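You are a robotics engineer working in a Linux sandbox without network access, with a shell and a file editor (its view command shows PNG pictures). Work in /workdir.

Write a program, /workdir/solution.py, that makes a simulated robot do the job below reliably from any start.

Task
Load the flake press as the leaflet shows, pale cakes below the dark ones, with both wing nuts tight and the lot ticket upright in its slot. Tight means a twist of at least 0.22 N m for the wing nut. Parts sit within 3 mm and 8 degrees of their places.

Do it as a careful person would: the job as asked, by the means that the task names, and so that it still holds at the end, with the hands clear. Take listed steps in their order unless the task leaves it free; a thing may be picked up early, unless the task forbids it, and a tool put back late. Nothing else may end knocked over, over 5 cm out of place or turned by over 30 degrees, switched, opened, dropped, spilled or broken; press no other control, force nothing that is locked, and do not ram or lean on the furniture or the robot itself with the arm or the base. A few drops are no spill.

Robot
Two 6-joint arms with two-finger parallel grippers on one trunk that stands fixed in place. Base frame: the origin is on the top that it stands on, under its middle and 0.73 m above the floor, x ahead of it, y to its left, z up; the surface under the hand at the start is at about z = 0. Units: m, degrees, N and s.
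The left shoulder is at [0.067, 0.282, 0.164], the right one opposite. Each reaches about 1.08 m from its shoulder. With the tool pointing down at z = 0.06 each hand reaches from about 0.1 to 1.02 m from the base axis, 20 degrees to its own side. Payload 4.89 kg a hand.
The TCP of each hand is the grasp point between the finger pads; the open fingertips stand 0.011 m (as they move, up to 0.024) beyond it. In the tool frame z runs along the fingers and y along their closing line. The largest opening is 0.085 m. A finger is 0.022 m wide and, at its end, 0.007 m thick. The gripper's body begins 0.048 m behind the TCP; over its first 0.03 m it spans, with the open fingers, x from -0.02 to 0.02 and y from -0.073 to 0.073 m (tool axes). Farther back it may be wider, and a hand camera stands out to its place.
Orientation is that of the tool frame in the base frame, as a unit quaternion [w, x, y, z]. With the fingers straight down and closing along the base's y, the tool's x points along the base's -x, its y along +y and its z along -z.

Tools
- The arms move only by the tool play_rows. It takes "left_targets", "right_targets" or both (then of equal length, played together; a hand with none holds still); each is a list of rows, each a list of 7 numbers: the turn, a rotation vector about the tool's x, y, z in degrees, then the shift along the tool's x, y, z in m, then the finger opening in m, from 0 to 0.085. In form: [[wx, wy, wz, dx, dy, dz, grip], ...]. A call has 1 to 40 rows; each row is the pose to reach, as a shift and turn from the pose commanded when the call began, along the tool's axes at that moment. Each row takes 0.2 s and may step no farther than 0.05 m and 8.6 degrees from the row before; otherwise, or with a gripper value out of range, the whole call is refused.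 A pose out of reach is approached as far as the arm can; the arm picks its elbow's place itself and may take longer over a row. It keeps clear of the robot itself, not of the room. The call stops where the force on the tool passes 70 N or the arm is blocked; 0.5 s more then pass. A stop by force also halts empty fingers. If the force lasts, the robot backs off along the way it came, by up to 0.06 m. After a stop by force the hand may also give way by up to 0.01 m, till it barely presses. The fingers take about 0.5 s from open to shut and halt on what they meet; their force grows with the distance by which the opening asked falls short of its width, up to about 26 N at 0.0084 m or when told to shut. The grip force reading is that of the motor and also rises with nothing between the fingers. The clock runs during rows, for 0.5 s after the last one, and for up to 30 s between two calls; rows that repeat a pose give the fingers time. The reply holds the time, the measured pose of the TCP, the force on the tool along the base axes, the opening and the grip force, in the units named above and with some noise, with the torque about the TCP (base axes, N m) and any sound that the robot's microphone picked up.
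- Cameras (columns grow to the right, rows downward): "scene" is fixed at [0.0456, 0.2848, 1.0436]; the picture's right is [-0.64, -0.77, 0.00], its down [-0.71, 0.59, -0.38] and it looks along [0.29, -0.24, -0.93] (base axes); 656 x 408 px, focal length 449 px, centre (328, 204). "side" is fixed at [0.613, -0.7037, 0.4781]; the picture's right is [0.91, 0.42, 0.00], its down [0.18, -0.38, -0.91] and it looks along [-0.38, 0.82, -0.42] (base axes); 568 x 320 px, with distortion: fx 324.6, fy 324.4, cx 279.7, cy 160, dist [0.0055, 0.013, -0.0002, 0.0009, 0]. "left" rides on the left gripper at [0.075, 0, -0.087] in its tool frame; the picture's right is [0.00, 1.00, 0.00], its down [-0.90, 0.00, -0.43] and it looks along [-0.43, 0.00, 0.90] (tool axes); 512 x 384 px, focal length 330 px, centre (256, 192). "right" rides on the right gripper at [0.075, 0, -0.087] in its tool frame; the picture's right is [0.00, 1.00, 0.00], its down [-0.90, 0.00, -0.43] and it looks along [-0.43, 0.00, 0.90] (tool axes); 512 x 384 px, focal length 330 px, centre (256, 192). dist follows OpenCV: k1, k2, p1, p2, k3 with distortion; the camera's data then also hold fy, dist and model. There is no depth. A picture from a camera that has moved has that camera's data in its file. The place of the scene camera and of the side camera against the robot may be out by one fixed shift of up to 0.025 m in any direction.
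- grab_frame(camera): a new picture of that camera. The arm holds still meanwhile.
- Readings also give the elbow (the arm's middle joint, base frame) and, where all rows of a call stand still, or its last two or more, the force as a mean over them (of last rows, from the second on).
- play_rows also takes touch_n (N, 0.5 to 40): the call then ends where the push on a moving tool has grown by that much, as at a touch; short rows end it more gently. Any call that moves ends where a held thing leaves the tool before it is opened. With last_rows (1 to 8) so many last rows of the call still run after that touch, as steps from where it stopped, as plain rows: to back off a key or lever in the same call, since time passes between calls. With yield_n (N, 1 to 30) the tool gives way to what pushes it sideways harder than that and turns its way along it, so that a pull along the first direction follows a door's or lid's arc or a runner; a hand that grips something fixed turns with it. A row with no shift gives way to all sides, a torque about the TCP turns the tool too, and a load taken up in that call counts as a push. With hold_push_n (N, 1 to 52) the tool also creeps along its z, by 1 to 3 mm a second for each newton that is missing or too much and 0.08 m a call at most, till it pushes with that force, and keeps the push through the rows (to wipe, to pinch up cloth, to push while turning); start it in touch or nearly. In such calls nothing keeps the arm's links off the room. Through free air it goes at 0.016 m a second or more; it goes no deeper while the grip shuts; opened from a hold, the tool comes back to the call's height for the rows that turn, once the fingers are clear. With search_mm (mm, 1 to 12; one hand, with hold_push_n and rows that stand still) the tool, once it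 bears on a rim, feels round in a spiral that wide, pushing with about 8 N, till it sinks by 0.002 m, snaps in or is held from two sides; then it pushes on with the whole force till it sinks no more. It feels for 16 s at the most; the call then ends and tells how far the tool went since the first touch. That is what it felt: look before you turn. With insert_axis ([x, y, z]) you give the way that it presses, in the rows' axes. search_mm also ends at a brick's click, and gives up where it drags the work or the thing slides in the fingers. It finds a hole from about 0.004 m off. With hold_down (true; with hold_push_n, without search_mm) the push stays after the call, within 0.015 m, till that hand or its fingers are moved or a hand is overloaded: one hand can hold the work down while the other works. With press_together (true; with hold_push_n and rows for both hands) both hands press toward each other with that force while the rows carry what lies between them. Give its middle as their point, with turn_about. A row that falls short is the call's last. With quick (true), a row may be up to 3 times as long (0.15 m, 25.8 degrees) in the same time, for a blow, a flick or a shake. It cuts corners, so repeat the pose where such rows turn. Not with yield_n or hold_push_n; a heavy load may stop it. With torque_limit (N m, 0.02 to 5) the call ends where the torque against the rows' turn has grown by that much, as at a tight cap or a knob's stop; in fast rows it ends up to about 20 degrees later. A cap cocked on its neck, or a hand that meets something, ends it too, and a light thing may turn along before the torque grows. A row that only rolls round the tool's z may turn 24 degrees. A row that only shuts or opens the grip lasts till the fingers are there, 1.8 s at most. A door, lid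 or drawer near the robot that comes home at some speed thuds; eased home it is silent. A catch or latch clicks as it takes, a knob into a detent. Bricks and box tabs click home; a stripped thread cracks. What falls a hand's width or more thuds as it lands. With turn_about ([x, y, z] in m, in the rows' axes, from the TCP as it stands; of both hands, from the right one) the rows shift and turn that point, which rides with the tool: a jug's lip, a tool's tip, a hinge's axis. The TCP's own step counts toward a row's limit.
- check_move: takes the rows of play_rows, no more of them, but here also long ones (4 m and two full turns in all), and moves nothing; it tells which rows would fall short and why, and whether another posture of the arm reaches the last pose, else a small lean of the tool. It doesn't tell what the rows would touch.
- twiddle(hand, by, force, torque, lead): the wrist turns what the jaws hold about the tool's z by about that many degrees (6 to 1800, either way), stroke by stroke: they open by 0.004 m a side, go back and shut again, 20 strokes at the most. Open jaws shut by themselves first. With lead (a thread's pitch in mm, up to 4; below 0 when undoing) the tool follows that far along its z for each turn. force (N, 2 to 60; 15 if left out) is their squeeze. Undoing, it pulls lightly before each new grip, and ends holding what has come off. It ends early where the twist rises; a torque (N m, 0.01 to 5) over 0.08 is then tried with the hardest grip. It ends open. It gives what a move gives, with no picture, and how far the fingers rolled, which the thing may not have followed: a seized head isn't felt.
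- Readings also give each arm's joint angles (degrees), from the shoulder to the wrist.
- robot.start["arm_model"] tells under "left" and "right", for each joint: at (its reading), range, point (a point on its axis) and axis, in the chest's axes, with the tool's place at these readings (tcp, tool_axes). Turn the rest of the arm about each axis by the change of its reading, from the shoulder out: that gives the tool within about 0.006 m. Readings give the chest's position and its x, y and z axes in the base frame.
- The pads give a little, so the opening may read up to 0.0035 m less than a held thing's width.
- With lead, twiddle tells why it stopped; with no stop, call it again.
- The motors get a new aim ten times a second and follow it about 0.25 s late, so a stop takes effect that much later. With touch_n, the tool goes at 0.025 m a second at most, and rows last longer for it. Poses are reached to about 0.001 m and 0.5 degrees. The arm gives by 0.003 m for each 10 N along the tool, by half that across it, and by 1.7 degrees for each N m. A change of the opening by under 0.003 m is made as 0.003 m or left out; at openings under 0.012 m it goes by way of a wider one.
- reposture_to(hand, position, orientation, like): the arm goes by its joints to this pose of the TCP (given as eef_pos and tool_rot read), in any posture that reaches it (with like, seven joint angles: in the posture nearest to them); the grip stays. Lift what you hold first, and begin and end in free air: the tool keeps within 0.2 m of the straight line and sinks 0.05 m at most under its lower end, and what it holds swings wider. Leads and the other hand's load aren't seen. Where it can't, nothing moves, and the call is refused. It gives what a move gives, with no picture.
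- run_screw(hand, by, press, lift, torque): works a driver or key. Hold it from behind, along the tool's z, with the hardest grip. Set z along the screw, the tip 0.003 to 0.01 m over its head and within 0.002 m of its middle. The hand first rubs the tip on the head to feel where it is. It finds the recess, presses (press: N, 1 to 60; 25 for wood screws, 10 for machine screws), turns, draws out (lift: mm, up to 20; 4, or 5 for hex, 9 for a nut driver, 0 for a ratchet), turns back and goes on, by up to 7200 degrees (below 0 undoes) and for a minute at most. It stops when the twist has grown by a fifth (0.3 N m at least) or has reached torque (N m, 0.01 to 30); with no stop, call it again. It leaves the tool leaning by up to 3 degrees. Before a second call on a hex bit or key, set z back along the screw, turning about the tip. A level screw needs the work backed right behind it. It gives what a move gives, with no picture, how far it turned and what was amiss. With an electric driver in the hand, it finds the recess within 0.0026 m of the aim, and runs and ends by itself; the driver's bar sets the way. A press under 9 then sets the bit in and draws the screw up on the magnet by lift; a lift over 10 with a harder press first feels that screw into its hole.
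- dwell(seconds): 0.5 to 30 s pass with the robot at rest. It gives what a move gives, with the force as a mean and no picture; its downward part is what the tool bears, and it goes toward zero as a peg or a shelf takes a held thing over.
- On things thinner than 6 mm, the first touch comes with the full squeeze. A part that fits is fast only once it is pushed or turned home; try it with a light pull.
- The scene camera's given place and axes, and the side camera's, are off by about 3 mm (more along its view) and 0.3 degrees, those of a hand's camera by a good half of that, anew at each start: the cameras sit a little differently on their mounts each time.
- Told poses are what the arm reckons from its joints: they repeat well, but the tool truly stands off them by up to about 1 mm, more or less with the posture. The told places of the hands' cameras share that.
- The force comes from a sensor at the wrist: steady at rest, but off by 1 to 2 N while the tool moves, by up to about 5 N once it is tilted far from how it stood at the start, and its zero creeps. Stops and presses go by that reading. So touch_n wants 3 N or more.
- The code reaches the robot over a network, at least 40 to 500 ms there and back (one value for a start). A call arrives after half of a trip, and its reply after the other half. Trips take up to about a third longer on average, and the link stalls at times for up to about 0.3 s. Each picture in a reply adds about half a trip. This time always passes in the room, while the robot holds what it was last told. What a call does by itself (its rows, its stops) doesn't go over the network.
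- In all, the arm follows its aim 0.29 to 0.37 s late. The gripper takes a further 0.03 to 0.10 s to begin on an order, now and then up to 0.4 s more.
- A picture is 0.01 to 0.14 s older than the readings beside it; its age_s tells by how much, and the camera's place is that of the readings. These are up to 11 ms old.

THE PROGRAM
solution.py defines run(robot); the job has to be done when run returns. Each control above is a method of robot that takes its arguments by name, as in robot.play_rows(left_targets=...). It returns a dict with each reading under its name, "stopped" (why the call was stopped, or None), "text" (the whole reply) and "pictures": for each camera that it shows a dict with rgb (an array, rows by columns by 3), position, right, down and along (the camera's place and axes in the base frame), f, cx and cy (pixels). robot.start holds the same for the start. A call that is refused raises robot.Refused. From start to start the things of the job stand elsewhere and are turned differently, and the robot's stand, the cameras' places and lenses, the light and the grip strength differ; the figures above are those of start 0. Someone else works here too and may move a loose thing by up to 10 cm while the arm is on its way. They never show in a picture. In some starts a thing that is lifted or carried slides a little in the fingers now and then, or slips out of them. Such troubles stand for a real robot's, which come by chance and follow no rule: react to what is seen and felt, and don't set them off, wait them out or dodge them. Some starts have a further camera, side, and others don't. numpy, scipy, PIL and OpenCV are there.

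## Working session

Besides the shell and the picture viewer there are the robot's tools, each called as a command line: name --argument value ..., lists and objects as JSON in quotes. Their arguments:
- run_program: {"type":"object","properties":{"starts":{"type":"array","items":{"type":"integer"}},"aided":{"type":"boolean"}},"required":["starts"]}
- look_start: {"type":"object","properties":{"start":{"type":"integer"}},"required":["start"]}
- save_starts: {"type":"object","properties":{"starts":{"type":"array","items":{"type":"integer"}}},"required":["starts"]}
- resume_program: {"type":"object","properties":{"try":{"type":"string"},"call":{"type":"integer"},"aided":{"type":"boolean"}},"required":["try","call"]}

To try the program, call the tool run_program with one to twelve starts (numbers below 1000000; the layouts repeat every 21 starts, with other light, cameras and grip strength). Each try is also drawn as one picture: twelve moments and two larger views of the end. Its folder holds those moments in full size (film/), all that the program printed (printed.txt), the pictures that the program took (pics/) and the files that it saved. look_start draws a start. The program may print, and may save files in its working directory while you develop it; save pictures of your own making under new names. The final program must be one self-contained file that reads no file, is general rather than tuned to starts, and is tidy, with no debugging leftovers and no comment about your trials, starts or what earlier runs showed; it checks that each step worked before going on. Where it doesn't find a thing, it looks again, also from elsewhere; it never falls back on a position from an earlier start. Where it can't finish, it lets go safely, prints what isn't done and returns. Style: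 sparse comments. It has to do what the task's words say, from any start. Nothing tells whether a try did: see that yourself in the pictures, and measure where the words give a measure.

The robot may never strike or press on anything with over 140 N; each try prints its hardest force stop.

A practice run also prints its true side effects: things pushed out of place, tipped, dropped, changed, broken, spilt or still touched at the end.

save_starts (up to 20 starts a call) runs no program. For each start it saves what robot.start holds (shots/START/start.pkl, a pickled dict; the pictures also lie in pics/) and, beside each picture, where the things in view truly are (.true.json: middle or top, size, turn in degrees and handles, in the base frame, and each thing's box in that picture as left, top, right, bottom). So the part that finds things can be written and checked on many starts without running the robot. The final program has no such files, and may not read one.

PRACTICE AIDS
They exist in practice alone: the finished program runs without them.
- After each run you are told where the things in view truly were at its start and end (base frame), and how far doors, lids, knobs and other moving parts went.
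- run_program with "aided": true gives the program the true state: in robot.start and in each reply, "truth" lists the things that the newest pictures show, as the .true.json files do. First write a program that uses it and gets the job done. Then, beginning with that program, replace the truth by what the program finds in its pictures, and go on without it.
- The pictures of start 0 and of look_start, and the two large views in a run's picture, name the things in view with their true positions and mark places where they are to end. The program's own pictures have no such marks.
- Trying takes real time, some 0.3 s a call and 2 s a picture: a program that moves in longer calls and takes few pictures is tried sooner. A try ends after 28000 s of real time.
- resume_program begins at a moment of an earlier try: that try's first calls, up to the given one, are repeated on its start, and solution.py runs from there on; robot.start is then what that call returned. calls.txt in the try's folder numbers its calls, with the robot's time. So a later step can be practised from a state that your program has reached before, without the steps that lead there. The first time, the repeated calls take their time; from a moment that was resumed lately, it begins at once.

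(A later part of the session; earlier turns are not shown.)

```bash
cd /workdir/dev; ls -la; wc -l *.py; cat build.sh; cat a_geom.py b_hand.py
```

```text
total 152
drwxr-xr-x 2 agent agent  4096 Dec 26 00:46 .
drwxr-xr-x 8 agent agent  4096 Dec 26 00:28 ..
-rw-r--r-- 1 agent agent  6466 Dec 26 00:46 a_geom.py
-rw-r--r-- 1 agent agent 11428 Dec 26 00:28 b_hand.py
-rw-r--r-- 1 agent agent  2003 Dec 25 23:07 base0.py
-rwxr-xr-x 1 agent agent   328 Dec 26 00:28 build.sh
-rw-r--r-- 1 agent agent  8861 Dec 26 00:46 c_find.py
-rw-r--r-- 1 agent agent 10635 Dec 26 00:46 c_see.py
-rw-r--r-- 1 agent agent  2803 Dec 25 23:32 collect.py
-rw-r--r-- 1 agent agent   668 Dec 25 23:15 crop.py
-rw-r--r-- 1 agent agent  9334 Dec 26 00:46 d_plan.py
-rw-r--r-- 1 agent agent  2778 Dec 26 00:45 ds.py
-rw-r--r-- 1 agent agent 20670 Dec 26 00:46 e_job.py
-rw-r--r-- 1 agent agent  2202 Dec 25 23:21 fitreach.py
-rw-r--r-- 1 agent agent  1264 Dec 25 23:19 kin.py
-rw-r--r-- 1 agent agent  3897 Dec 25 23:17 meas.py
-rw-r--r-- 1 agent agent   695 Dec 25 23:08 mont.py
-rw-r--r-- 1 agent agent   375 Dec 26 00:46 sub.py
-rw-r--r-- 1 agent agent  1106 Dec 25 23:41 x_common.py
-rw-r--r-- 1 agent agent  3012 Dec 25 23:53 x_nut.py
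-rw-r--r-- 1 agent agent  4634 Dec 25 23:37 x_phys.py
-rw-r--r-- 1 agent agent   751 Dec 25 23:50 x_t.py
-rw-r--r-- 1 agent agent  3042 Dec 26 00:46 z_debug.py
  184 a_geom.py
  225 b_hand.py
   42 base0.py
  184 c_find.py
  220 c_see.py
   50 collect.py
   13 crop.py
  191 d_plan.py
   50 ds.py
  423 e_job.py
   39 fitreach.py
   27 kin.py
   44 meas.py
   14 mont.py
   12 sub.py
   22 x_common.py
   51 x_nut.py
   80 x_phys.py
   15 x_t.py
   87 z_debug.py
 1973 total
#!/bin/bash
cd /workdir/dev
if [ "$1" = final ]; then
  cat a_geom.py b_hand.py c_see.py c_find.py d_plan.py e_job.py | grep -v -E '^\s*log\(|# dev$' > ../solution.py
else
  cat a_geom.py b_hand.py c_see.py c_find.py d_plan.py e_job.py z_debug.py > ../solution.py
fi
python3 -m py_compile ../solution.py && wc -l ../solution.py
"""Load the flake press: cakes, plates, followers, yoke, springs, wing nuts and the lot ticket."""
import itertools
from collections import namedtuple
from functools import lru_cache

import cv2
import numpy as np
from numpy.linalg import inv, norm
from scipy.spatial import ConvexHull
from scipy.spatial.transform import Rotation

MM = 0.001
X, Y, Z = np.eye(3)


class Setback(Exception):
    """A step didn't work; the job goes on after a fresh look."""


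# ---------------------------------------------------------------- poses

def pose(p=(0, 0, 0), R=np.eye(3)):
    T = np.eye(4)
    T[:3, :3], T[:3, 3] = R, p
    return T


def shift(x=0, y=0, z=0):
    return pose((x, y, z))


def turn(axis, degrees):
    return pose(R=Rotation.from_rotvec(np.radians(degrees) * axis).as_matrix())


def twist(v):
    return pose(v[:3], Rotation.from_rotvec(v[3:]).as_matrix())


def untwist(T):
    return np.concatenate([T[:3, 3], Rotation.from_matrix(T[:3, :3]).as_rotvec()])


def carry(T, points):
    return np.asarray(points) @ T[:3, :3].T + T[:3, 3]


def unit(v):
    return v / max(norm(v), 1e-12)


def angle(a, b):
    return np.degrees(np.arccos(np.clip(unit(a) @ unit(b), -1, 1)))


def heading(v):
    return np.degrees(np.arctan2(v[1], v[0]))


def wrap(degrees):
    return (degrees + 180) % 360 - 180


def swing(a, b):
    return unit(np.cross(a, b)) * angle(a, b)


def apart(A, B):
    return norm(A[:3, 3] - B[:3, 3])


def turned(A, B):
    return np.degrees(np.arccos(np.clip((np.trace(A[:3, :3].T @ B[:3, :3]) - 1) / 2, -1, 1)))


DOWN = turn(Y, 180)


def pointing(p, yaw, pitch=0):
    return pose(p) @ turn(Z, yaw) @ DOWN @ turn(Y, pitch)


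def segment_distance(points, a, b):
    t = np.clip((points - a) @ (b - a) / ((b - a) @ (b - a)), 0, 1)
    return norm(points - a - t[:, None] * (b - a), axis=1).min()


# ---------------------------------------------------------------- shapes, drawn in mm

def box(xs, ys, zs):
    return np.array(list(itertools.product(xs, ys, zs)), float)


def brick(x, y, z):
    return box((-x / 2, x / 2), (-y / 2, y / 2), (-z / 2, z / 2))


def circle(radius, z, x=0):
    a = np.linspace(0, 2 * np.pi, 24, endpoint=False)
    return np.column_stack([x + radius * np.cos(a), radius * np.sin(a), np.full(24, z)])


def cylinder(radius, z0, z1, x=0):
    return np.vstack([circle(radius, z0, x), circle(radius, z1, x)])


class Shape:
    """A union of convex solids, with the outlines of its holes as (polygon, face normal)."""

    def __init__(self, solids, holes=(), step=2.0):
        self.solids = [s * MM for s in solids]
        self.corners = np.vstack(self.solids)
        self.size = np.ptp(self.corners, axis=0)
        self.faces, edges, skin = [], [], []
        for solid in self.solids:
            hull = ConvexHull(solid)
            self.faces.append(np.unique(hull.equations.round(6), axis=0))
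            for i, corners in enumerate(hull.simplices):
                a, b, c = solid[corners]
                count = int(max(norm(b - a), norm(c - a)) / (3 * MM)) + 2
                u, v = np.mgrid[0:1:count * 1j, 0:1:count * 1j].reshape(2, -1, 1)
                skin.append((a + u * (b - a) + v * (c - a))[(u + v <= 1.001)[:, 0]])
                for k, j in enumerate(hull.neighbors[i]):
                    n, m = hull.equations[i, :3], hull.equations[j, :3]
                    if i < j and n @ m < 0.9999:
                        edges.append((*solid[np.delete(corners, k)], n, m))
        for outline, normal in holes:
            edges += [(a * MM, b * MM, normal, normal) for a, b in zip(outline, np.roll(outline, 1, axis=0))]
        skin = np.vstack(skin)
        self.skin = skin[np.unique((skin / (3 * MM)).round(), axis=0, return_index=True)[1]]
        samples = []
        for a, b, n, m in edges:
            count = max(1, round(norm(b - a) / (step * MM)))
            samples += [(a + (b - a) * (k + 0.5) / count, unit(b - a), n, m) for k in range(count)]
        self.points, self.tangents, self.left, self.right = np.array(samples).transpose(1, 0, 2)
        fold = (self.left * self.right).sum(1)
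        self.crisp = (fold < 0.8) | (fold > 0.99999)

    def hides(self, points, eye):
        hidden = np.zeros(len(points), bool)
        for faces in self.faces:
            depth = points @ faces[:, :3].T + faces[:, 3] + 0.15 * MM
            rate = (eye - points) @ faces[:, :3].T
            with np.errstate(divide='ignore', invalid='ignore'):
                t = -depth / rate
            hidden |= np.where(rate < 0, t, 0).max(1).clip(0) < np.where(rate >= 0, t, 1).min(1).clip(None, 1)
        return hidden


BED_TOP, GUIDE_TOP, STUD_TOP, SLOT_TOP, BOARD_TOP = 18, 63, 131, 30, 11
POCKET_X, STUD_X, SLOT_Y = 36.2, 89.2, -37.6


def press_solids():
    solids = [box((-104.2, 104.2), (-44.6, 44.6), (0, BED_TOP)),
              box((-18.7, 18.7), (SLOT_Y - 5.3, SLOT_Y + 5.3), (BED_TOP, SLOT_TOP))]
    section = ((27.3, BED_TOP), (29.8, BED_TOP), (29.8, GUIDE_TOP), (29.4, GUIDE_TOP), (27.3, GUIDE_TOP - 6))
    wall = np.array([(across, along, z) for across, z in section for along in (15, 29.8)])
    for end in (-1, 1):
        solids.append(np.vstack([cylinder(4, BED_TOP, STUD_TOP - 2, end * STUD_X), circle(3, STUD_TOP, end * STUD_X)]))
        for sx, sy, order in itertools.product((-1, 1), (-1, 1), ([0, 1, 2], [1, 0, 2])):
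            solids.append(wall[:, order] * (sx, sy, 1) + (end * POCKET_X, 0, 0))
    return solids


def nut_solids():
    outline = ((8, 2.7), (17.2, 7.7), (20, 16.3), (17.1, 21), (11.1, 20.2), (7.6, 10))
    wing = np.array([(x, y, z - 10.5) for x, z in outline for y in (-1.9, 1.9)])
    return [cylinder(9, -10.5, -0.5), wing, wing * (-1, 1, 1)]


CAKE = Shape([brick(50, 50, 16)])
SHAPES = {
    'pale cake': CAKE,
    'dark cake': CAKE,
    'parting plate': Shape([np.vstack([box((-25, 25), (-25, 25), [2.5]), brick(34, 34, 5)])]),  # only its top shows
    'follower block': Shape([brick(50, 50, 28)]),
    'yoke bar': Shape([brick(208, 28, 12)],
                      [(circle(4.9, 6 * s, STUD_X * end), Z * s) for s in (-1, 1) for end in (-1, 1)], step=3),
    'die spring': Shape([cylinder(9, -13, 13)], [(circle(5.4, 13 * s), Z * s) for s in (-1, 1)]),
    'wing nut': Shape(nut_solids(), [(circle(4, -0.5), Z), (circle(4, -10.5), -Z)], step=1.5),
    'lot ticket': Shape([brick(30, 4, 50)]),
}
PRESS = Shape(press_solids(), [(box((-16.5, 16.5), (SLOT_Y - 3.2, SLOT_Y + 3.2), [SLOT_TOP])[[0, 1, 3, 2]], Z)], step=4)


# ---------------------------------------------------------------- the arms

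OPEN = 0.085
CAMERA = shift(0.075, 0, -0.087) @ turn(Y, -25.5) @ turn(Z, 90)


def fingertip(gap):
    return np.sqrt(0.0575 ** 2 - (gap / 2 - 0.0055) ** 2) - 0.033


@lru_cache(None)
def hand_boxes(gap_mm):
    """The gripper in its tool frame as boxes (low corner, high corner); the pads come first."""
    h, tip = gap_mm / 2, fingertip(gap_mm * MM) / MM
    wide = 63 + 0.26 * h
    finger = [(11, h, h + 7.5, tip - 38, tip), (8, h + 7, h + 13.5, tip - 40, tip - 6),
              (14.5, h - 1, h + 33, tip - 60, tip - 39), (19, h / 2, (h + 33 + wide) / 2 + 4, tip - 78, tip - 60)]
    boxes = [((-w, min(s * a, s * b), z0), (w, max(s * a, s * b), z1)) for w, a, b, z0, z1 in finger for s in (-1, 1)]
    boxes += [((-20, -wide, -100), (20, wide, tip - 78)), ((-38, -38, -200), (38, 38, -100)),
              ((-56, -18, -122), (-35, 18, -84)), ((37, -8, -128), (70, 8, -103)),
              ((62, -16, -119), (70, 16, -90)), ((70, -16, -119), (101, 16, -81))]
    return np.array(boxes) * MM


def hand_corners(gap):
    boxes = hand_boxes(round(gap / MM))
    picks = np.array(list(itertools.product((0, 1), repeat=3)))
    return boxes[:, picks, np.arange(3)]


def box_distance(points, boxes):
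    beyond = np.abs(points[:, None] - boxes.mean(1)) - np.ptp(boxes, axis=1) / 2
    return (norm(beyond.clip(0), axis=2) + beyond.max(2).clip(None, 0)).min(1)


class Hand:
    def __init__(self, robot, side):
        self.robot, self.side = robot, side
        self.sign = 1 if side == 'left' else -1
        self.shoulder = np.add(robot.start['arm_model'][side]['point'][0], robot.start['chest position'])
        self.home = pointing((0.45, 0.45 * self.sign, 0.36), 0)
        self.mount, self.calibrated, self.cast = np.eye(4), False, None
        self.load = self.width = self.was_up = None
        self.read(robot.start)
        self.aim = self.T
        self.grip = min(self.gap, OPEN)

    def read(self, reply):
        w, *xyz = reply[self.side + '_tool_rot']
        self.T = pose(reply[self.side + '_eef_pos'], Rotation.from_quat([*xyz, w]).as_matrix())
        self.gap = reply[self.side + '_finger_gap']
        self.force = np.array(reply[self.side + '_ft_force'])
        self.torque = np.array(reply[self.side + '_wrist_torque'])
        self.reply = reply

    def posture(self, T):
        """For a tool pose: the room left to the robot's own body, the wrist's roll, and the wrist's links."""
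        wrist = carry(T, -0.242 * Z)
        away = wrist - self.shoulder
        if norm(away[:2]) < 0.15:
            return -1, 0, None
        bearing = np.arctan2(away[1], away[0]) + self.sign * np.arcsin(0.1337 / norm(away[:2]))
        out = np.array([np.cos(bearing), np.sin(bearing), 0])
        across = np.cross(Z, out)
        link = unit(np.cross(T[:3, 2], across))
        knuckle = wrist - 0.0997 * link
        u, h = (knuckle - self.shoulder) @ out, knuckle[2] - self.shoulder[2]
        cosine = (u * u + h * h - 0.4265 ** 2 - 0.392 ** 2) / (2 * 0.4265 * 0.392)
        if not -0.928 < cosine < 0.97 or abs(T[:3, 2] @ across) > 0.94:
            return -1, 0, None
        bend = np.arccos(cosine)
        lift = np.arctan2(u, h) - np.arctan2(0.392 * np.sin(bend), 0.4265 + 0.392 * cosine)
        roll = np.degrees(np.arctan2(-T[:3, 1] @ link, -T[:3, 0] @ link))
        if abs(roll) > 173 or np.degrees(lift + bend + np.arctan2(link[2], link @ out)) > 265:
            return -1, roll, None
        joint = self.shoulder - self.sign * 0.138 * across
        elbow = joint + 0.4265 * (np.sin(lift) * out + np.cos(lift) * Z)
        rim = carry(T, [(0, s * y, z) for s in (-1, 1) for y, z in ((0.045, 0.01), (0.065, -0.04), (0.065, -0.09))]
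                    + [(0.085, 0, -0.095), (-0.05, 0, -0.1)])
        axis = carry(T, np.linspace(-0.06, -0.242, 5)[:, None] * Z)
        reach = np.vstack([np.linspace(joint, elbow, 6), np.linspace(elbow + self.sign * 0.13 * across, knuckle, 6)])
        room = min(segment_distance(rim, self.shoulder * (1, 1, 0), self.shoulder) - 0.11,
                   segment_distance(rim, self.shoulder, joint) - 0.1,
                   segment_distance(rim, joint, elbow) - 0.1,
                   segment_distance(axis, self.shoulder, joint) - 0.135,
                   segment_distance(axis, joint, elbow) - 0.135,
                   segment_distance(reach[:7], 0 * Z, Z) - 0.155,
                   segment_distance(np.vstack([reach, axis]), 0 * Z, Z) - 0.12,
                   segment_distance(rim, 0 * Z, 0.08 * Z) - 0.1,
                   segment_distance(rim, 0 * Z, Z) - 0.07)
        return room, roll, ((carry(T, -0.19 * Z), wrist), (wrist, knuckle), (knuckle, reach[-3]))

    def room(self, T, obstacles, gap=None, load=None):
        """How far the arm, the hand and what it holds stay from all else, less the margins."""
        room, _, links = self.posture(T)
        if room < 0:
            return room
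        gap = self.gap if gap is None else gap
        points, margins = obstacles.points, obstacles.margins
        corners = carry(T, hand_corners(gap)).reshape(-1, 3)
        room = min(0.02, (corners[:, 2] - obstacles.floor(corners)).min() - 0.8 * MM)
        for a, b in links:
            room = min(room, min(a[2], b[2]) - 0.075)
            tall = points[points[:, 2] > min(a[2], b[2]) - 0.095][::3]
            if len(tall):
                room = min(room, segment_distance(tall, a, b) - 0.075)
        local = carry(inv(T), points)
        near = (np.abs(local - (0.022, 0, -0.088)) < (0.1, 0.095, 0.133)).all(1)
        if room > 0 and near.any():
            room = min(room, (box_distance(local[near], hand_boxes(round(gap / MM))) - margins[near]).min())
        if room > 0 and load is not None:
            half = load.shape.size / 2
            local = carry(inv(load.T), local)
            near = (np.abs(local) < half + 0.03).all(1)
            if near.any():
                room = min(room, (box_distance(local[near], np.array([[-half, half]])) - margins[near]).min())
        return room

    def line(self, A, B, fractions):
        """Poses from A to B, rolling the way that the wrist allows."""
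        leans = [swing(-Z, T[:3, 2]) for T in (A, B)]
        yaws = [heading((turn(-lean, 1) @ T)[:3, 1]) - 90 for lean, T in zip(leans, (A, B))]
        change = wrap(yaws[1] - yaws[0])
        if abs(self.posture(B)[1] - self.posture(A)[1] - change) > 180:
            change -= np.copysign(360, change)
        return [pose(A[:3, 3] + t * (B - A)[:3, 3]) @ turn(leans[0] + t * (leans[1] - leans[0]), 1)
                @ pointing((0, 0, 0), yaws[0] + t * change) for t in fractions]

    def leg(self, A, B, stride=0.045, degrees=8.0, ease=False):
        probes = self.line(A, B, np.linspace(0, 1, 5))
        count = max(apart(A, B) / stride, 4 * max(map(turned, probes, probes[1:])) / degrees, 1)
        t = np.linspace(0, 1, int(np.ceil(count * (1.5 if ease else 1))) + 1)[1:]
        return self.line(A, B, t * t * (3 - 2 * t) if ease else t)

    def rows(self, poses):
        rows, last = [], np.zeros(3)
        for T in poses:
            step = untwist(inv(self.aim) @ T)
            spin = np.degrees(step[3:])
            last = min(spin, spin - 360 * unit(spin), key=lambda v: norm(v - last))
            rows.append([*last.tolist(), *step[:3].tolist(), float(self.grip)])
        return {self.side + '_targets': rows}

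    def play(self, poses, **options):
        """Run through these poses; False if a touch or a limit ended the move."""
        while poses:
            count = next((i for i, T in enumerate(poses[:40]) if i and turned(self.aim, T) > 165), 40)
            batch, poses = poses[:count], poses[count:]
            self.read(self.robot.play_rows(**self.rows(batch), **options))
            ended = self.reply['stopped'] or 'out of reach' in self.reply['text']
            trust = 1 if ended or 'hold_push_n' in options or 'yield_n' in options else 0 if poses else 0.25
            self.aim = batch[-1] @ twist(trust * untwist(inv(batch[-1]) @ self.T))
            if ended:
                return False
            if poses and trust:
                poses = self.leg(self.aim, poses[0]) + poses[1:]
        return True

    def move(self, T, stride=0.045, **options):
        return self.play(self.leg(self.aim, T, stride, ease=not options) + [T], **options)

    def set_grip(self, opening):
        self.grip = float(np.clip(opening, 0, OPEN))
        self.play([self.aim] * 2)

    def release(self, spare):
        self.load = None
        self.set_grip(max(self.grip, self.gap + spare))

    def roll(self, degrees, depth=0, pace=20, **options):
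        count = int(np.ceil(abs(degrees) / pace))
        poses = [self.aim @ turn(Z, degrees * t) @ shift(z=depth * t) for t in np.linspace(0, 1, count + 1)[1:]]
        self.read(self.robot.play_rows(**self.rows(poses + poses[-1:] * 2), **options))
        self.aim = self.T if self.reply['stopped'] else poses[-1]
        return not self.reply['stopped']

    def take_new_hold(self):
        """Open wider than a nut's wings, go back by half a turn if the wrist needs it, and shut again."""
        self.set_grip(0.05)
        if self.posture(self.aim)[1] < -10:
            self.roll(-180)
        self.set_grip(0)

    def route(self, goal, obstacles, then=()):
        """Waypoints to the goal that keep clear of the bench and that the robot can follow."""
        def raised(T, outward):
            p = T[:3, 3] + outward * unit((T[:3, 3] - self.shoulder) * (1, 1, 0))
            return pose((p[0], p[1], max(p[2], 0.19)), T[:3, :3])

        if min(self.posture(T)[0] for T in (goal, *then)) < 0:
            return None
        hub = pointing((0.38, 0.12 * self.sign, 0.27), 0)
        ways = [[]] + [[raised(self.aim, a), raised(goal, b)] for a, b in itertools.product((0, 0.06), repeat=2)]
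        ways += [[raised(self.aim, a), hub, raised(goal, a)] for a in (0, 0.06, 0.12)]
        first = self.room(self.T, obstacles, load=self.load)
        refusals = 0
        for way in ways:
            stops = [self.aim] + [T for T in way if min(apart(T, self.aim), apart(T, goal)) > MM] + [goal]
            path = [T for A, B in zip(stops, stops[1:]) for T in self.leg(A, B, 0.02, 10)]
            rolls = [self.posture(T)[1] for T in path]
            if np.abs(np.diff(rolls)).max(initial=0) > 90:
                continue
            wanted = [min(0.015, 0.3 * apart(T, goal), min(first, 0) + 0.3 * apart(T, self.T)) for T in path]
            if any(self.room(T, obstacles, load=self.load) < least for T, least in zip(path, wanted)):
                continue
            checks = [T for A, B in zip(stops, stops[1:]) for T in self.leg(A, B, 0.12, 40)] + list(then)
            if 'every row is in reach' in self.robot.check_move(**self.rows(checks[:40]))['text']:
                return stops
            refusals += 1
            if refusals == 3:
                break
        return None

    def follow(self, stops):
        path = [T for A, B in zip(stops, stops[1:]) for T in self.leg(A, B, ease=self.load is not None)]
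        return self.play(path + [stops[-1]] * 2)

    def go(self, goal, obstacles, then=()):
        stops = self.route(goal, obstacles, then)
        return stops is not None and self.follow(stops)

    def look(self):
        return View(self.robot.grab_frame(camera=self.side)['pictures'][self.side], self)
```

```bash
cd /workdir/dev; cat c_see.py
```

```text
# ---------------------------------------------------------------- seeing

COLOURS = {'pale cake': 'yellow', 'wing nut': 'yellow', 'lot ticket': 'yellow', 'dark cake': 'brown', 'yoke bar': 'red',
           'die spring': 'blue', 'parting plate': 'white', 'follower block': 'white', 'press': 'steel'}
MAT_CHROMA = np.array([-0.2, -0.12])


def ramp(x, zero, one):
    return np.clip((x - zero) / (one - zero), 0, 1)


class Part:
    def __init__(self, kind, T, held=False):
        self.kind, self.T, self.held = kind, T, held
        self.shape = PRESS if kind == 'press' else SHAPES[kind]
        self.colour = COLOURS[kind]
        self.score, self.measured = 0, False

    @property
    def upright(self):
        return self.T[2, 2] > 0.85

    @property
    def solids(self):
        return [carry(self.T, solid) for solid in self.shape.solids]

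    @property
    def skin(self):
        return carry(self.T, self.shape.skin)

    @property
    def foot(self):
        return carry(self.T, self.shape.corners)[:, 2].min()

    def at(self, T):
        return Part(self.kind, T, self.held)


class View:
    def __init__(self, picture, hand):
        self.hand, self.tool = hand, hand.T
        self.told = pose(picture['position'], np.column_stack([picture[k] for k in ('right', 'down', 'along')]))
        self.f, self.centre = picture['f'], np.array([picture['cx'], picture['cy']]) - 0.5
        self.rgb = cv2.GaussianBlur(picture['rgb'].astype(np.float32), (0, 0), 0.7)
        light = np.log(self.rgb + 4)
        self.chroma, self.light = light[..., [0, 2]] - light[..., [1]], light[..., 1]
        self.maps = {}
        self.blind = self.cover(carry(hand.T, hand_corners(hand.gap)[:8]), 7)
        if hand.load:
            self.blind |= self.cover(hand.load.at(hand.T @ hand.load.T).solids, 10)
        if hand.cast is None:
            u, v = self.chroma[self.blind == 0].T
            green = (u < -0.08) & (v < 0.04) & (v > -0.3)
            hand.cast = np.array([np.median(u[green]), np.median(v[green])]) - MAT_CHROMA

    @property
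    def T(self):
        return self.told @ self.hand.mount

    def project(self, points):
        local = carry(inv(self.T), points)
        return self.f * local[..., :2] / np.maximum(local[..., 2:], 0.01) + self.centre

    def point(self, pixel, z):
        ray = self.T[:3, :3] @ np.append((pixel - self.centre) / self.f, 1)
        return self.T[:3, 3] + ray * (z - self.T[2, 3]) / ray[2]

    def cover(self, solids, grow):
        mask = np.zeros(self.light.shape, np.uint8)
        for solid in solids:
            cv2.fillConvexPoly(mask, cv2.convexHull(self.project(solid).round().astype(np.int32)), 1)
        return cv2.dilate(mask, np.ones((2 * grow + 1,) * 2, np.uint8))

    def sees(self, pixels, held=False):
        size = np.array(self.blind.shape[::-1])
        inside = ((pixels > 1) & (pixels < size - 2)).all(-1)
        col, row = np.moveaxis(pixels.clip(0, size - 1).round().astype(int), -1, 0)
        return inside if held else inside & (self.blind[row, col] == 0)

    def tint(self, colour):
        """How well each pixel matches a colour, from 0 to 1."""
        if colour not in self.maps:
            u, v = np.moveaxis(self.chroma - self.hand.cast, -1, 0)
            grey = ramp(np.hypot(u - 0.005, 0.75 * (v + 0.02)), 0.16, 0.08)
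            glint = ramp(v + 2.5 * u, 0, -0.1) * ramp(v - 0.22 * ramp(self.light, 5.15, 5.4), -0.27, -0.37)
            self.maps[colour] = {
                'mat': lambda: ramp(u, -0.06, -0.14) * ramp(v, 0.06, -0.02),
                'wood': lambda: ramp(np.hypot(u - 0.16, 0.7 * (v + 0.29)), 0.12, 0.05),
                'yellow': lambda: np.maximum(ramp(v, -0.36, -0.56) * ramp(v + 1.6 * u, 0.08, -0.08), glint),
                'brown': lambda: ramp(u, 0.18, 0.29) * ramp(v + 1.6 * u, -0.08, 0.08) * ramp(v + 0.42 * u, 0.04, -0.04),
                'red': lambda: ramp(u, 0.18, 0.42) * ramp(v + 0.48 * u, -0.04, 0.06),
                'blue': lambda: ramp(v, 0.05, 0.3),
                'white': lambda: grey * ramp(self.light, 4.3, 4.7),
                'steel': lambda: grey * ramp(self.light, 5.2, 4.8),
            }[colour]().astype(np.float32)
        return self.maps[colour]


def sample(image, pixels):
    pixels = pixels.astype(np.float32)
    return cv2.remap(image, pixels[..., 0], pixels[..., 1], cv2.INTER_LINEAR, borderMode=cv2.BORDER_REPLICATE)


def in_sight(part, points, view, others):
    """Which of these points of a part nothing hides from the camera."""
    world = carry(part.T, points)
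    seen = view.sees(view.project(world), part.held)
    if part.kind == 'lot ticket' and part.upright:
        seen &= world[:, 2] > (SLOT_TOP + 1) * MM
    for body in (part, *others):
        if seen.any() and (body is part or near_ray(body, part, view)):
            back = inv(body.T)
            seen[seen] = ~body.shape.hides(carry(back, world[seen]), carry(back, view.T[:3, 3]))
    return seen


def near_ray(body, part, view):
    reach = (norm(body.shape.size) + norm(part.shape.size)) / 2
    return segment_distance(body.T[None, :3, 3], part.T[:3, 3], view.T[:3, 3]) < reach


def contour(part, view, others, creases=False):
    """The part's visible edges: world points, pixels, outward normals, and which of them are on the outline."""
    shape = part.shape
    rays = carry(inv(part.T), view.T[:3, 3]) - shape.points
    left, right = (shape.left * rays).sum(1) > 0, (shape.right * rays).sum(1) > 0
    picks = np.flatnonzero((left != right) | (left & shape.crisp & creases))
    picks = picks[in_sight(part, shape.points[picks], view, others)]
    world = carry(part.T, shape.points[picks])
    pixels, ahead, outside = view.project(carry(part.T, shape.points[picks] + MM * np.array(
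        [np.zeros((len(picks), 3)), shape.tangents[picks], (shape.left + shape.right)[picks]])))
    normals = (ahead - pixels)[:, ::-1] * (1, -1)
    lengths = norm(normals, axis=1)
    normals *= (np.where((normals * (outside - pixels)).sum(1) < 0, -1, 1) / (lengths + 1e-9))[:, None]
    return world, pixels, normals, (left != right)[picks], lengths * norm(world - view.T[:3, 3], axis=1) / (view.f * MM)


def edge_offsets(part, view, pixels, normals, rim, reach):
    """How far along each normal the picture's edge lies, and how clear it is."""
    step = max(0.5, reach / 8)
    ticks = np.arange(-round(reach / step) - 4, round(reach / step) + 5) * step
    lines = pixels[:, None] + ticks[:, None] * normals[:, None]
    tint = sample(view.tint(part.colour), lines)
    total = np.cumsum(tint, axis=1)
    drop = (total[:, 3:-5] - total[:, :-8] - total[:, 7:-1] + total[:, 4:-4]) / 3
    strength = drop.clip(0)
    if reach < FINE:
        rgb = sample(view.rgb, lines)
        slope = norm(rgb[:, 5:-3] - rgb[:, 3:-5], axis=2) / (rgb.mean((1, 2))[:, None] + 30)
        strength = slope * np.where(rim[:, None], 0.15 + strength, 0.4)
    strength = strength * view.sees(lines[:, 4:-4] + 2 * normals[:, None], part.held)
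    ticks = ticks[4:-4]
    best = (strength * (1 - 0.4 * (ticks / reach) ** 2)).argmax(1).clip(1, len(ticks) - 2)
    before, peak, after = np.take_along_axis(slope if reach < FINE else strength, best[:, None] + (-1, 0, 1), 1).T
    nudge = (0.5 * (before - after) / np.minimum(before - 2 * peak + after, -1e-4)).clip(-1, 1)
    clarity = np.take_along_axis(strength, best[:, None], 1)[:, 0]
    return ticks[best] + nudge * step, ramp(clarity, 0.01, 0.12) if reach < FINE else ramp(clarity, 0.15, 0.7)


FINE = 3.5
MOUNT_SPREAD = (2.0, 2.0, 2.5, 0.2, 0.2, 0.2)


def fit(part, views, spread, reaches, others=(), axes=np.eye(3), calibrate=None):
    """Pull a part's edges onto the pictures; spread is the doubt of its pose along and about the axes, in mm and degrees."""
    scale = np.array(([MM] * 3 + [np.pi / 180] * 3) * 2)
    stiffness = 1 / (np.array((*spread, *MOUNT_SPREAD)) * scale) ** 2
    if calibrate is None:
        stiffness[6:] *= 1e12
    frame = pose(part.T[:3, 3], axes)
    start, moved = inv(frame) @ part.T, np.zeros(12)
    for reach in reaches:
        rows, offsets, weights = [np.zeros((0, 12))], [[]], [[]]
        for view in views:
            world, pixels, normals, rim, length = contour(part, view, others, reach < FINE)
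            if len(world) < 4:
                continue
            offset, clarity = edge_offsets(part, view, pixels, normals, rim, reach)
            local = carry(inv(view.T), world)
            pull = np.column_stack([normals, -(normals * local[:, :2]).sum(1) / local[:, 2]]) * view.f / local[:, 2:]
            along = pull @ view.T[:3, :3].T @ axes
            rows.append(np.hstack([along, np.cross((world - part.T[:3, 3]) @ axes, along), -pull, -np.cross(local, pull)]))
            offsets.append(offset)
            weights.append(clarity * length.clip(0, 1))
        J, offsets, weights = np.vstack(rows), np.concatenate(offsets), np.concatenate(weights)
        if calibrate is not None:
            moved[6:] = untwist(calibrate.mount)
        noise, step = max(0.6, 0.3 * reach), np.zeros(12)
        for width in (3 * noise, 1.5 * noise, noise):
            w = 0.25 * weights / noise ** 2 / (1 + ((offsets - J @ step) / width) ** 2)
            step = np.linalg.solve(J.T @ (J * w[:, None]) + np.diag(stiffness), J.T @ (w * offsets) - stiffness * moved)
        moved += step
        part = part.at(frame @ twist(moved[:6]) @ start)
        if calibrate is not None:
            calibrate.mount = twist(moved[6:])
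    part.score = match(part, views, others)
    return part


def match(part, views, others=()):
    """How well the pictures show this part here: its colour within its outline, less that just outside."""
    scores, weights = [0], [0.05]
    for view in views:
        _, pixels, normals, _, length = contour(part, view, others)
        if len(pixels) < 6:
            continue
        skin = part.shape.skin[::max(1, len(part.shape.skin) // 400)]
        inner = view.project(carry(part.T, skin[in_sight(part, skin, view, others)]))
        outer = pixels + 2.5 * normals
        own = view.cover(part.solids, 0)
        free = view.sees(outer, part.held) & (sample(own, outer[None])[0] == 0)
        if len(inner) and free.any():
            tint = view.tint(part.colour)
            lining = np.average(sample(tint, (pixels - (3 if part.shape is CAKE else 1.5) * normals)[None])[0], weights=length)
            inside = (sample(tint, inner[None]).mean() + lining) / 2
            scores.append(inside - np.average(sample(tint, outer[None, free])[0], weights=length[free]))
            weights.append(len(inner) / len(skin))
    return np.average(scores, weights=weights)
```

```bash
cd /workdir/dev; cat c_find.py
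```

```text
# ---------------------------------------------------------------- finding things

CELL = 0.003
CHART = np.moveaxis(np.mgrid[0.02:0.75:CELL, -0.75:0.75:CELL], 0, -1)
BOARD_HALF = np.array([0.114, 0.114])
LEAFLET = box((0,), (-0.21, 0.21), (0,)), box((0.193,), (-0.21, 0.21), (0.265,))
LOOSE, FLAT = (15, 15, 10, 12, 12, 25), (15, 15, 0.01, 0.01, 0.01, 25)
SURE = 0.45
LEVELS = (0, BOARD_TOP, BOARD_TOP + 9)


def chart(views, colour, z):
    """The bench from above at this height: 1 where it has the colour, -1 where not, 0 where unseen."""
    total, count = 0, 1e-6
    for view in views:
        pixels = view.project(np.dstack([CHART, np.full(CHART.shape[:2], z)]))
        seen = view.sees(pixels)
        total, count = total + seen * (2 * sample(view.tint(colour), pixels) - 1), count + seen
    return (total / count).astype(np.float32)


def find_patch(image, inner, outer, yaws):
    """Where the image is high in the inner rectangle and low in the rest of the outer one: (score, pose)."""
    reach = int(norm(np.abs(outer).max(0)) / CELL) + 1
    cells = np.moveaxis(np.mgrid[-reach:reach + 1, -reach:reach + 1], 0, -1) * CELL
    best = -np.inf, None
    for yaw in yaws:
        local = cells @ turn(Z, yaw)[:2, :2]
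        inside, within = (ramp(np.minimum(local - low, high - local).min(2), -CELL / 2, CELL / 2) for low, high in (inner, outer))
        kernel = inside / inside.sum() - (within - inside) / (within - inside).sum()
        scores = cv2.filter2D(image, -1, kernel, borderType=cv2.BORDER_CONSTANT) / 2
        if scores.max() > best[0]:
            best = scores.max(), shift(*CHART[np.unravel_index(scores.argmax(), scores.shape)]) @ turn(Z, yaw)
    return best


def within(T, half):
    return (np.abs((CHART - T[:2, 3]) @ T[:2, :2]) < half).all(2)


def find_leaflet(views):
    image = chart(views, 'white', 0.004) - chart(views, 'mat', 0)
    score, T = find_patch(image / 2, ((0, -0.21), (0.02, 0.21)), ((-0.02, -0.25), (0.02, 0.25)), range(-20, 21, 2))
    return carry(T, np.vstack(LEAFLET)) if score > 0.35 else None


def find_boards(views):
    image = (chart(views, 'wood', BOARD_TOP * MM) - chart(views, 'mat', BOARD_TOP * MM)) / 2
    boards = []
    for _ in range(2):
        score, T = find_patch(image, (-BOARD_HALF, BOARD_HALF), (-BOARD_HALF - 0.012, BOARD_HALF + 0.012), range(-45, 45))
        if score > 0.35:
            boards.append(T)
            image[within(T, BOARD_HALF)] = -1
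    return boards


def find_press(views):
    """The press's pose, but for which of its long sides has the slot."""
    half = PRESS.size[:2] / 2
    score, T = find_patch(chart(views, 'steel', BED_TOP * MM), (-half, half), (-half - 0.02, half + 0.02), range(0, 180, 3))
    return T if score > 0.25 else None


def slot_darkness(press, views, others):
    line = np.linspace((-12, SLOT_Y, SLOT_TOP + 0.5), (12, SLOT_Y, SLOT_TOP + 0.5), 25) * MM
    light = [sample(view.light, view.project(carry(press.T, line))[None])[0][in_sight(press, line, view, others)]
             - np.median(view.light[view.tint('steel') > 0.5]) for view in views]
    return -np.concatenate([*light, [0]]).mean()


def resting(kind):
    """The turns in which a part may come to lie."""
    if kind == 'wing nut':
        ways = [(np.eye(4), 180), (turn(X, 122), 360)] + [(turn(X, 90) @ turn(Z, roll), 360) for roll in (-22, 22)]
    else:
        ways = [(np.eye(4), {'die spring': 1, 'yoke bar': 180, 'lot ticket': 180}.get(kind, 90)), (turn(X, 90), 180)]
    return [turn(Z, yaw) @ R for R, span in ways for yaw in range(0, span, 10 if kind == 'yoke bar' else 30)]


def right_way_up(part):
    if part.kind != 'wing nut' and part.T[2, 2] < 0:
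        part.T = part.T @ turn(X, 180)
    return part


def settle(part, views, others):
    """Fit the part again as resting on the bench, a board or a pedestal, and level if it nearly is."""
    upward = max((s * axis for axis in part.T[:3, :3].T for s in (1, -1)), key=lambda axis: axis[2])
    slack = 7 if views[0].T[2, 3] > 0.35 else 3.5
    T = part.T
    if angle(upward, Z) < 1.7 * slack:
        T = pose(T[:3, 3], (turn(swing(upward, Z), 1) @ T)[:3, :3])
    levels = LEVELS if part.kind == 'parting plate' else LEVELS[:2]
    drop = min((level * MM - part.at(T).foot for level in levels), key=abs)
    if abs(drop) < slack * MM:
        rested = fit(part.at(shift(z=drop) @ T), views, FLAT, (5, 3, 2, 2), others)
        if rested.score > part.score - 0.1:
            return rested
    part.score -= 0.1
    return part


def recognise(kinds, view, pixels, views, others, floor):
    """The part that best explains what this view shows at one of these pixels."""
    views = [v for v in views if v.sees(v.project(view.point(pixels[0], 0.02)))]
    reach = 8 if view.T[2, 3] > 0.35 else 14
    guesses = []
    for kind, pixel in itertools.product(kinds, pixels):
        ground = floor(view.point(pixel, 0.02)[None])[0]
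        tries = [Part(kind, pose(view.point(pixel, ground - Part(kind, R).foot)) @ R) for R in resting(kind)]
        tries = [fit(part, [view], FLAT, (reach, reach * 0.6), others) for part in tries]
        guesses += sorted(tries, key=lambda part: -part.score)[:7 if kind == 'wing nut' else 3]
    best = max(part.score for part in guesses)
    guesses = [fit(part, views, LOOSE, (reach, reach * 0.7, 5, 4, 3, 2, 2), others) for part in guesses if part.score > best - 0.3]
    guesses = [right_way_up(part) for part in guesses if -0.008 < part.foot < 0.14]
    guesses = [settle(part, views, others) for part in guesses]
    return max(guesses, key=lambda part: part.score + 0.04 * part.upright, default=None)


def blobs(view, mask):
    """Patches of a mask that are the size of a part or two: (rank, pixels at their middle, the patch)."""
    count, labels, stats, middles = cv2.connectedComponentsWithStats(mask)
    hidden = cv2.dilate(np.pad(view.blind, 1, constant_values=1), np.ones((7, 7), np.uint8))[1:-1, 1:-1]
    depth = cv2.distanceTransform(mask, cv2.DIST_L2, 3)
    for i in range(1, count):
        area = stats[i, cv2.CC_STAT_AREA] * (view.T[2, 3] / view.f) ** 2
        if 0.00009 < area < 0.013 and stats[i, cv2.CC_STAT_AREA] > 20:
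            patch = labels == i
            thickest = np.array(np.unravel_index((depth * patch).argmax(), mask.shape)[::-1], float)
            yield area - hidden[patch].any(), [middles[i]] + [thickest] * int(norm(thickest - middles[i]) > 8), patch


def cloth(view):
    """Where a view from above shows more blue in one piece than two springs would."""
    blue = cv2.morphologyEx((view.tint('blue') > 0.5).astype(np.uint8), cv2.MORPH_CLOSE, np.ones((11, 11), np.uint8))
    _, labels, stats, _ = cv2.connectedComponentsWithStats(blue)
    large = stats[:, cv2.CC_STAT_AREA] * (view.T[2, 3] / view.f) ** 2 > 0.003
    return cv2.dilate(blue * large[labels], np.ones((9, 9), np.uint8))


def find_parts(views, kinds, known, floor):
    """All parts of these kinds that the views show besides the known ones."""
    found = []
    for colour in dict.fromkeys(COLOURS[kind] for kind in kinds):
        masks = [cv2.morphologyEx((view.tint(colour) > 0.5).astype(np.uint8), cv2.MORPH_CLOSE, np.ones((3, 3), np.uint8))
                 * (1 - view.blind) for view in views]
        fresh = [part for part in known if part.colour == colour]
        for _ in range(25):
            for (view, mask), part in itertools.product(zip(views, masks), fresh):
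                mask &= 1 - view.cover(part.solids, 3)
            spots = [(*blob, view, mask) for view, mask in zip(views, masks) for blob in blobs(view, mask)
                     if on_bench(view.point(blob[1][0], 0.02))]
            if not spots:
                break
            _, pixels, patch, view, mask = max(spots, key=lambda spot: spot[0])
            part = recognise([k for k in kinds if COLOURS[k] == colour], view, pixels, views, known + found, floor)
            fresh = [part] if part and part.score > SURE and not any(overlap(part, p) for p in known + found) else []
            found += fresh
            if not fresh:
                mask[patch] = 0
    return sorted(found, key=lambda part: -part.score)


def on_bench(point):
    return 0.04 < point[0] < 0.66 and abs(point[1]) < 0.64


def overlap(part, other):
    return other.kind != 'press' and (np.abs(carry(inv(other.T), part.T[:3, 3])) < other.shape.size / 2).all()


def stand_under(part):
    """Points of the pedestal or the holder that a plate or the ticket is laid out on."""
    if part.kind == 'parting plate' and part.foot > (BOARD_TOP + 5) * MM:
        half, top = (13, 13), part.foot
    elif part.kind == 'lot ticket' and part.upright:
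        half, top = (19, 8), part.foot + 0.012
    else:
        return []
    grid = box(*(np.linspace(-h, h, 10) for h in half), [0]) * MM
    return carry(shift(*part.T[:2, 3], top) @ turn(Z, heading(part.T[:3, 0])), grid)
```

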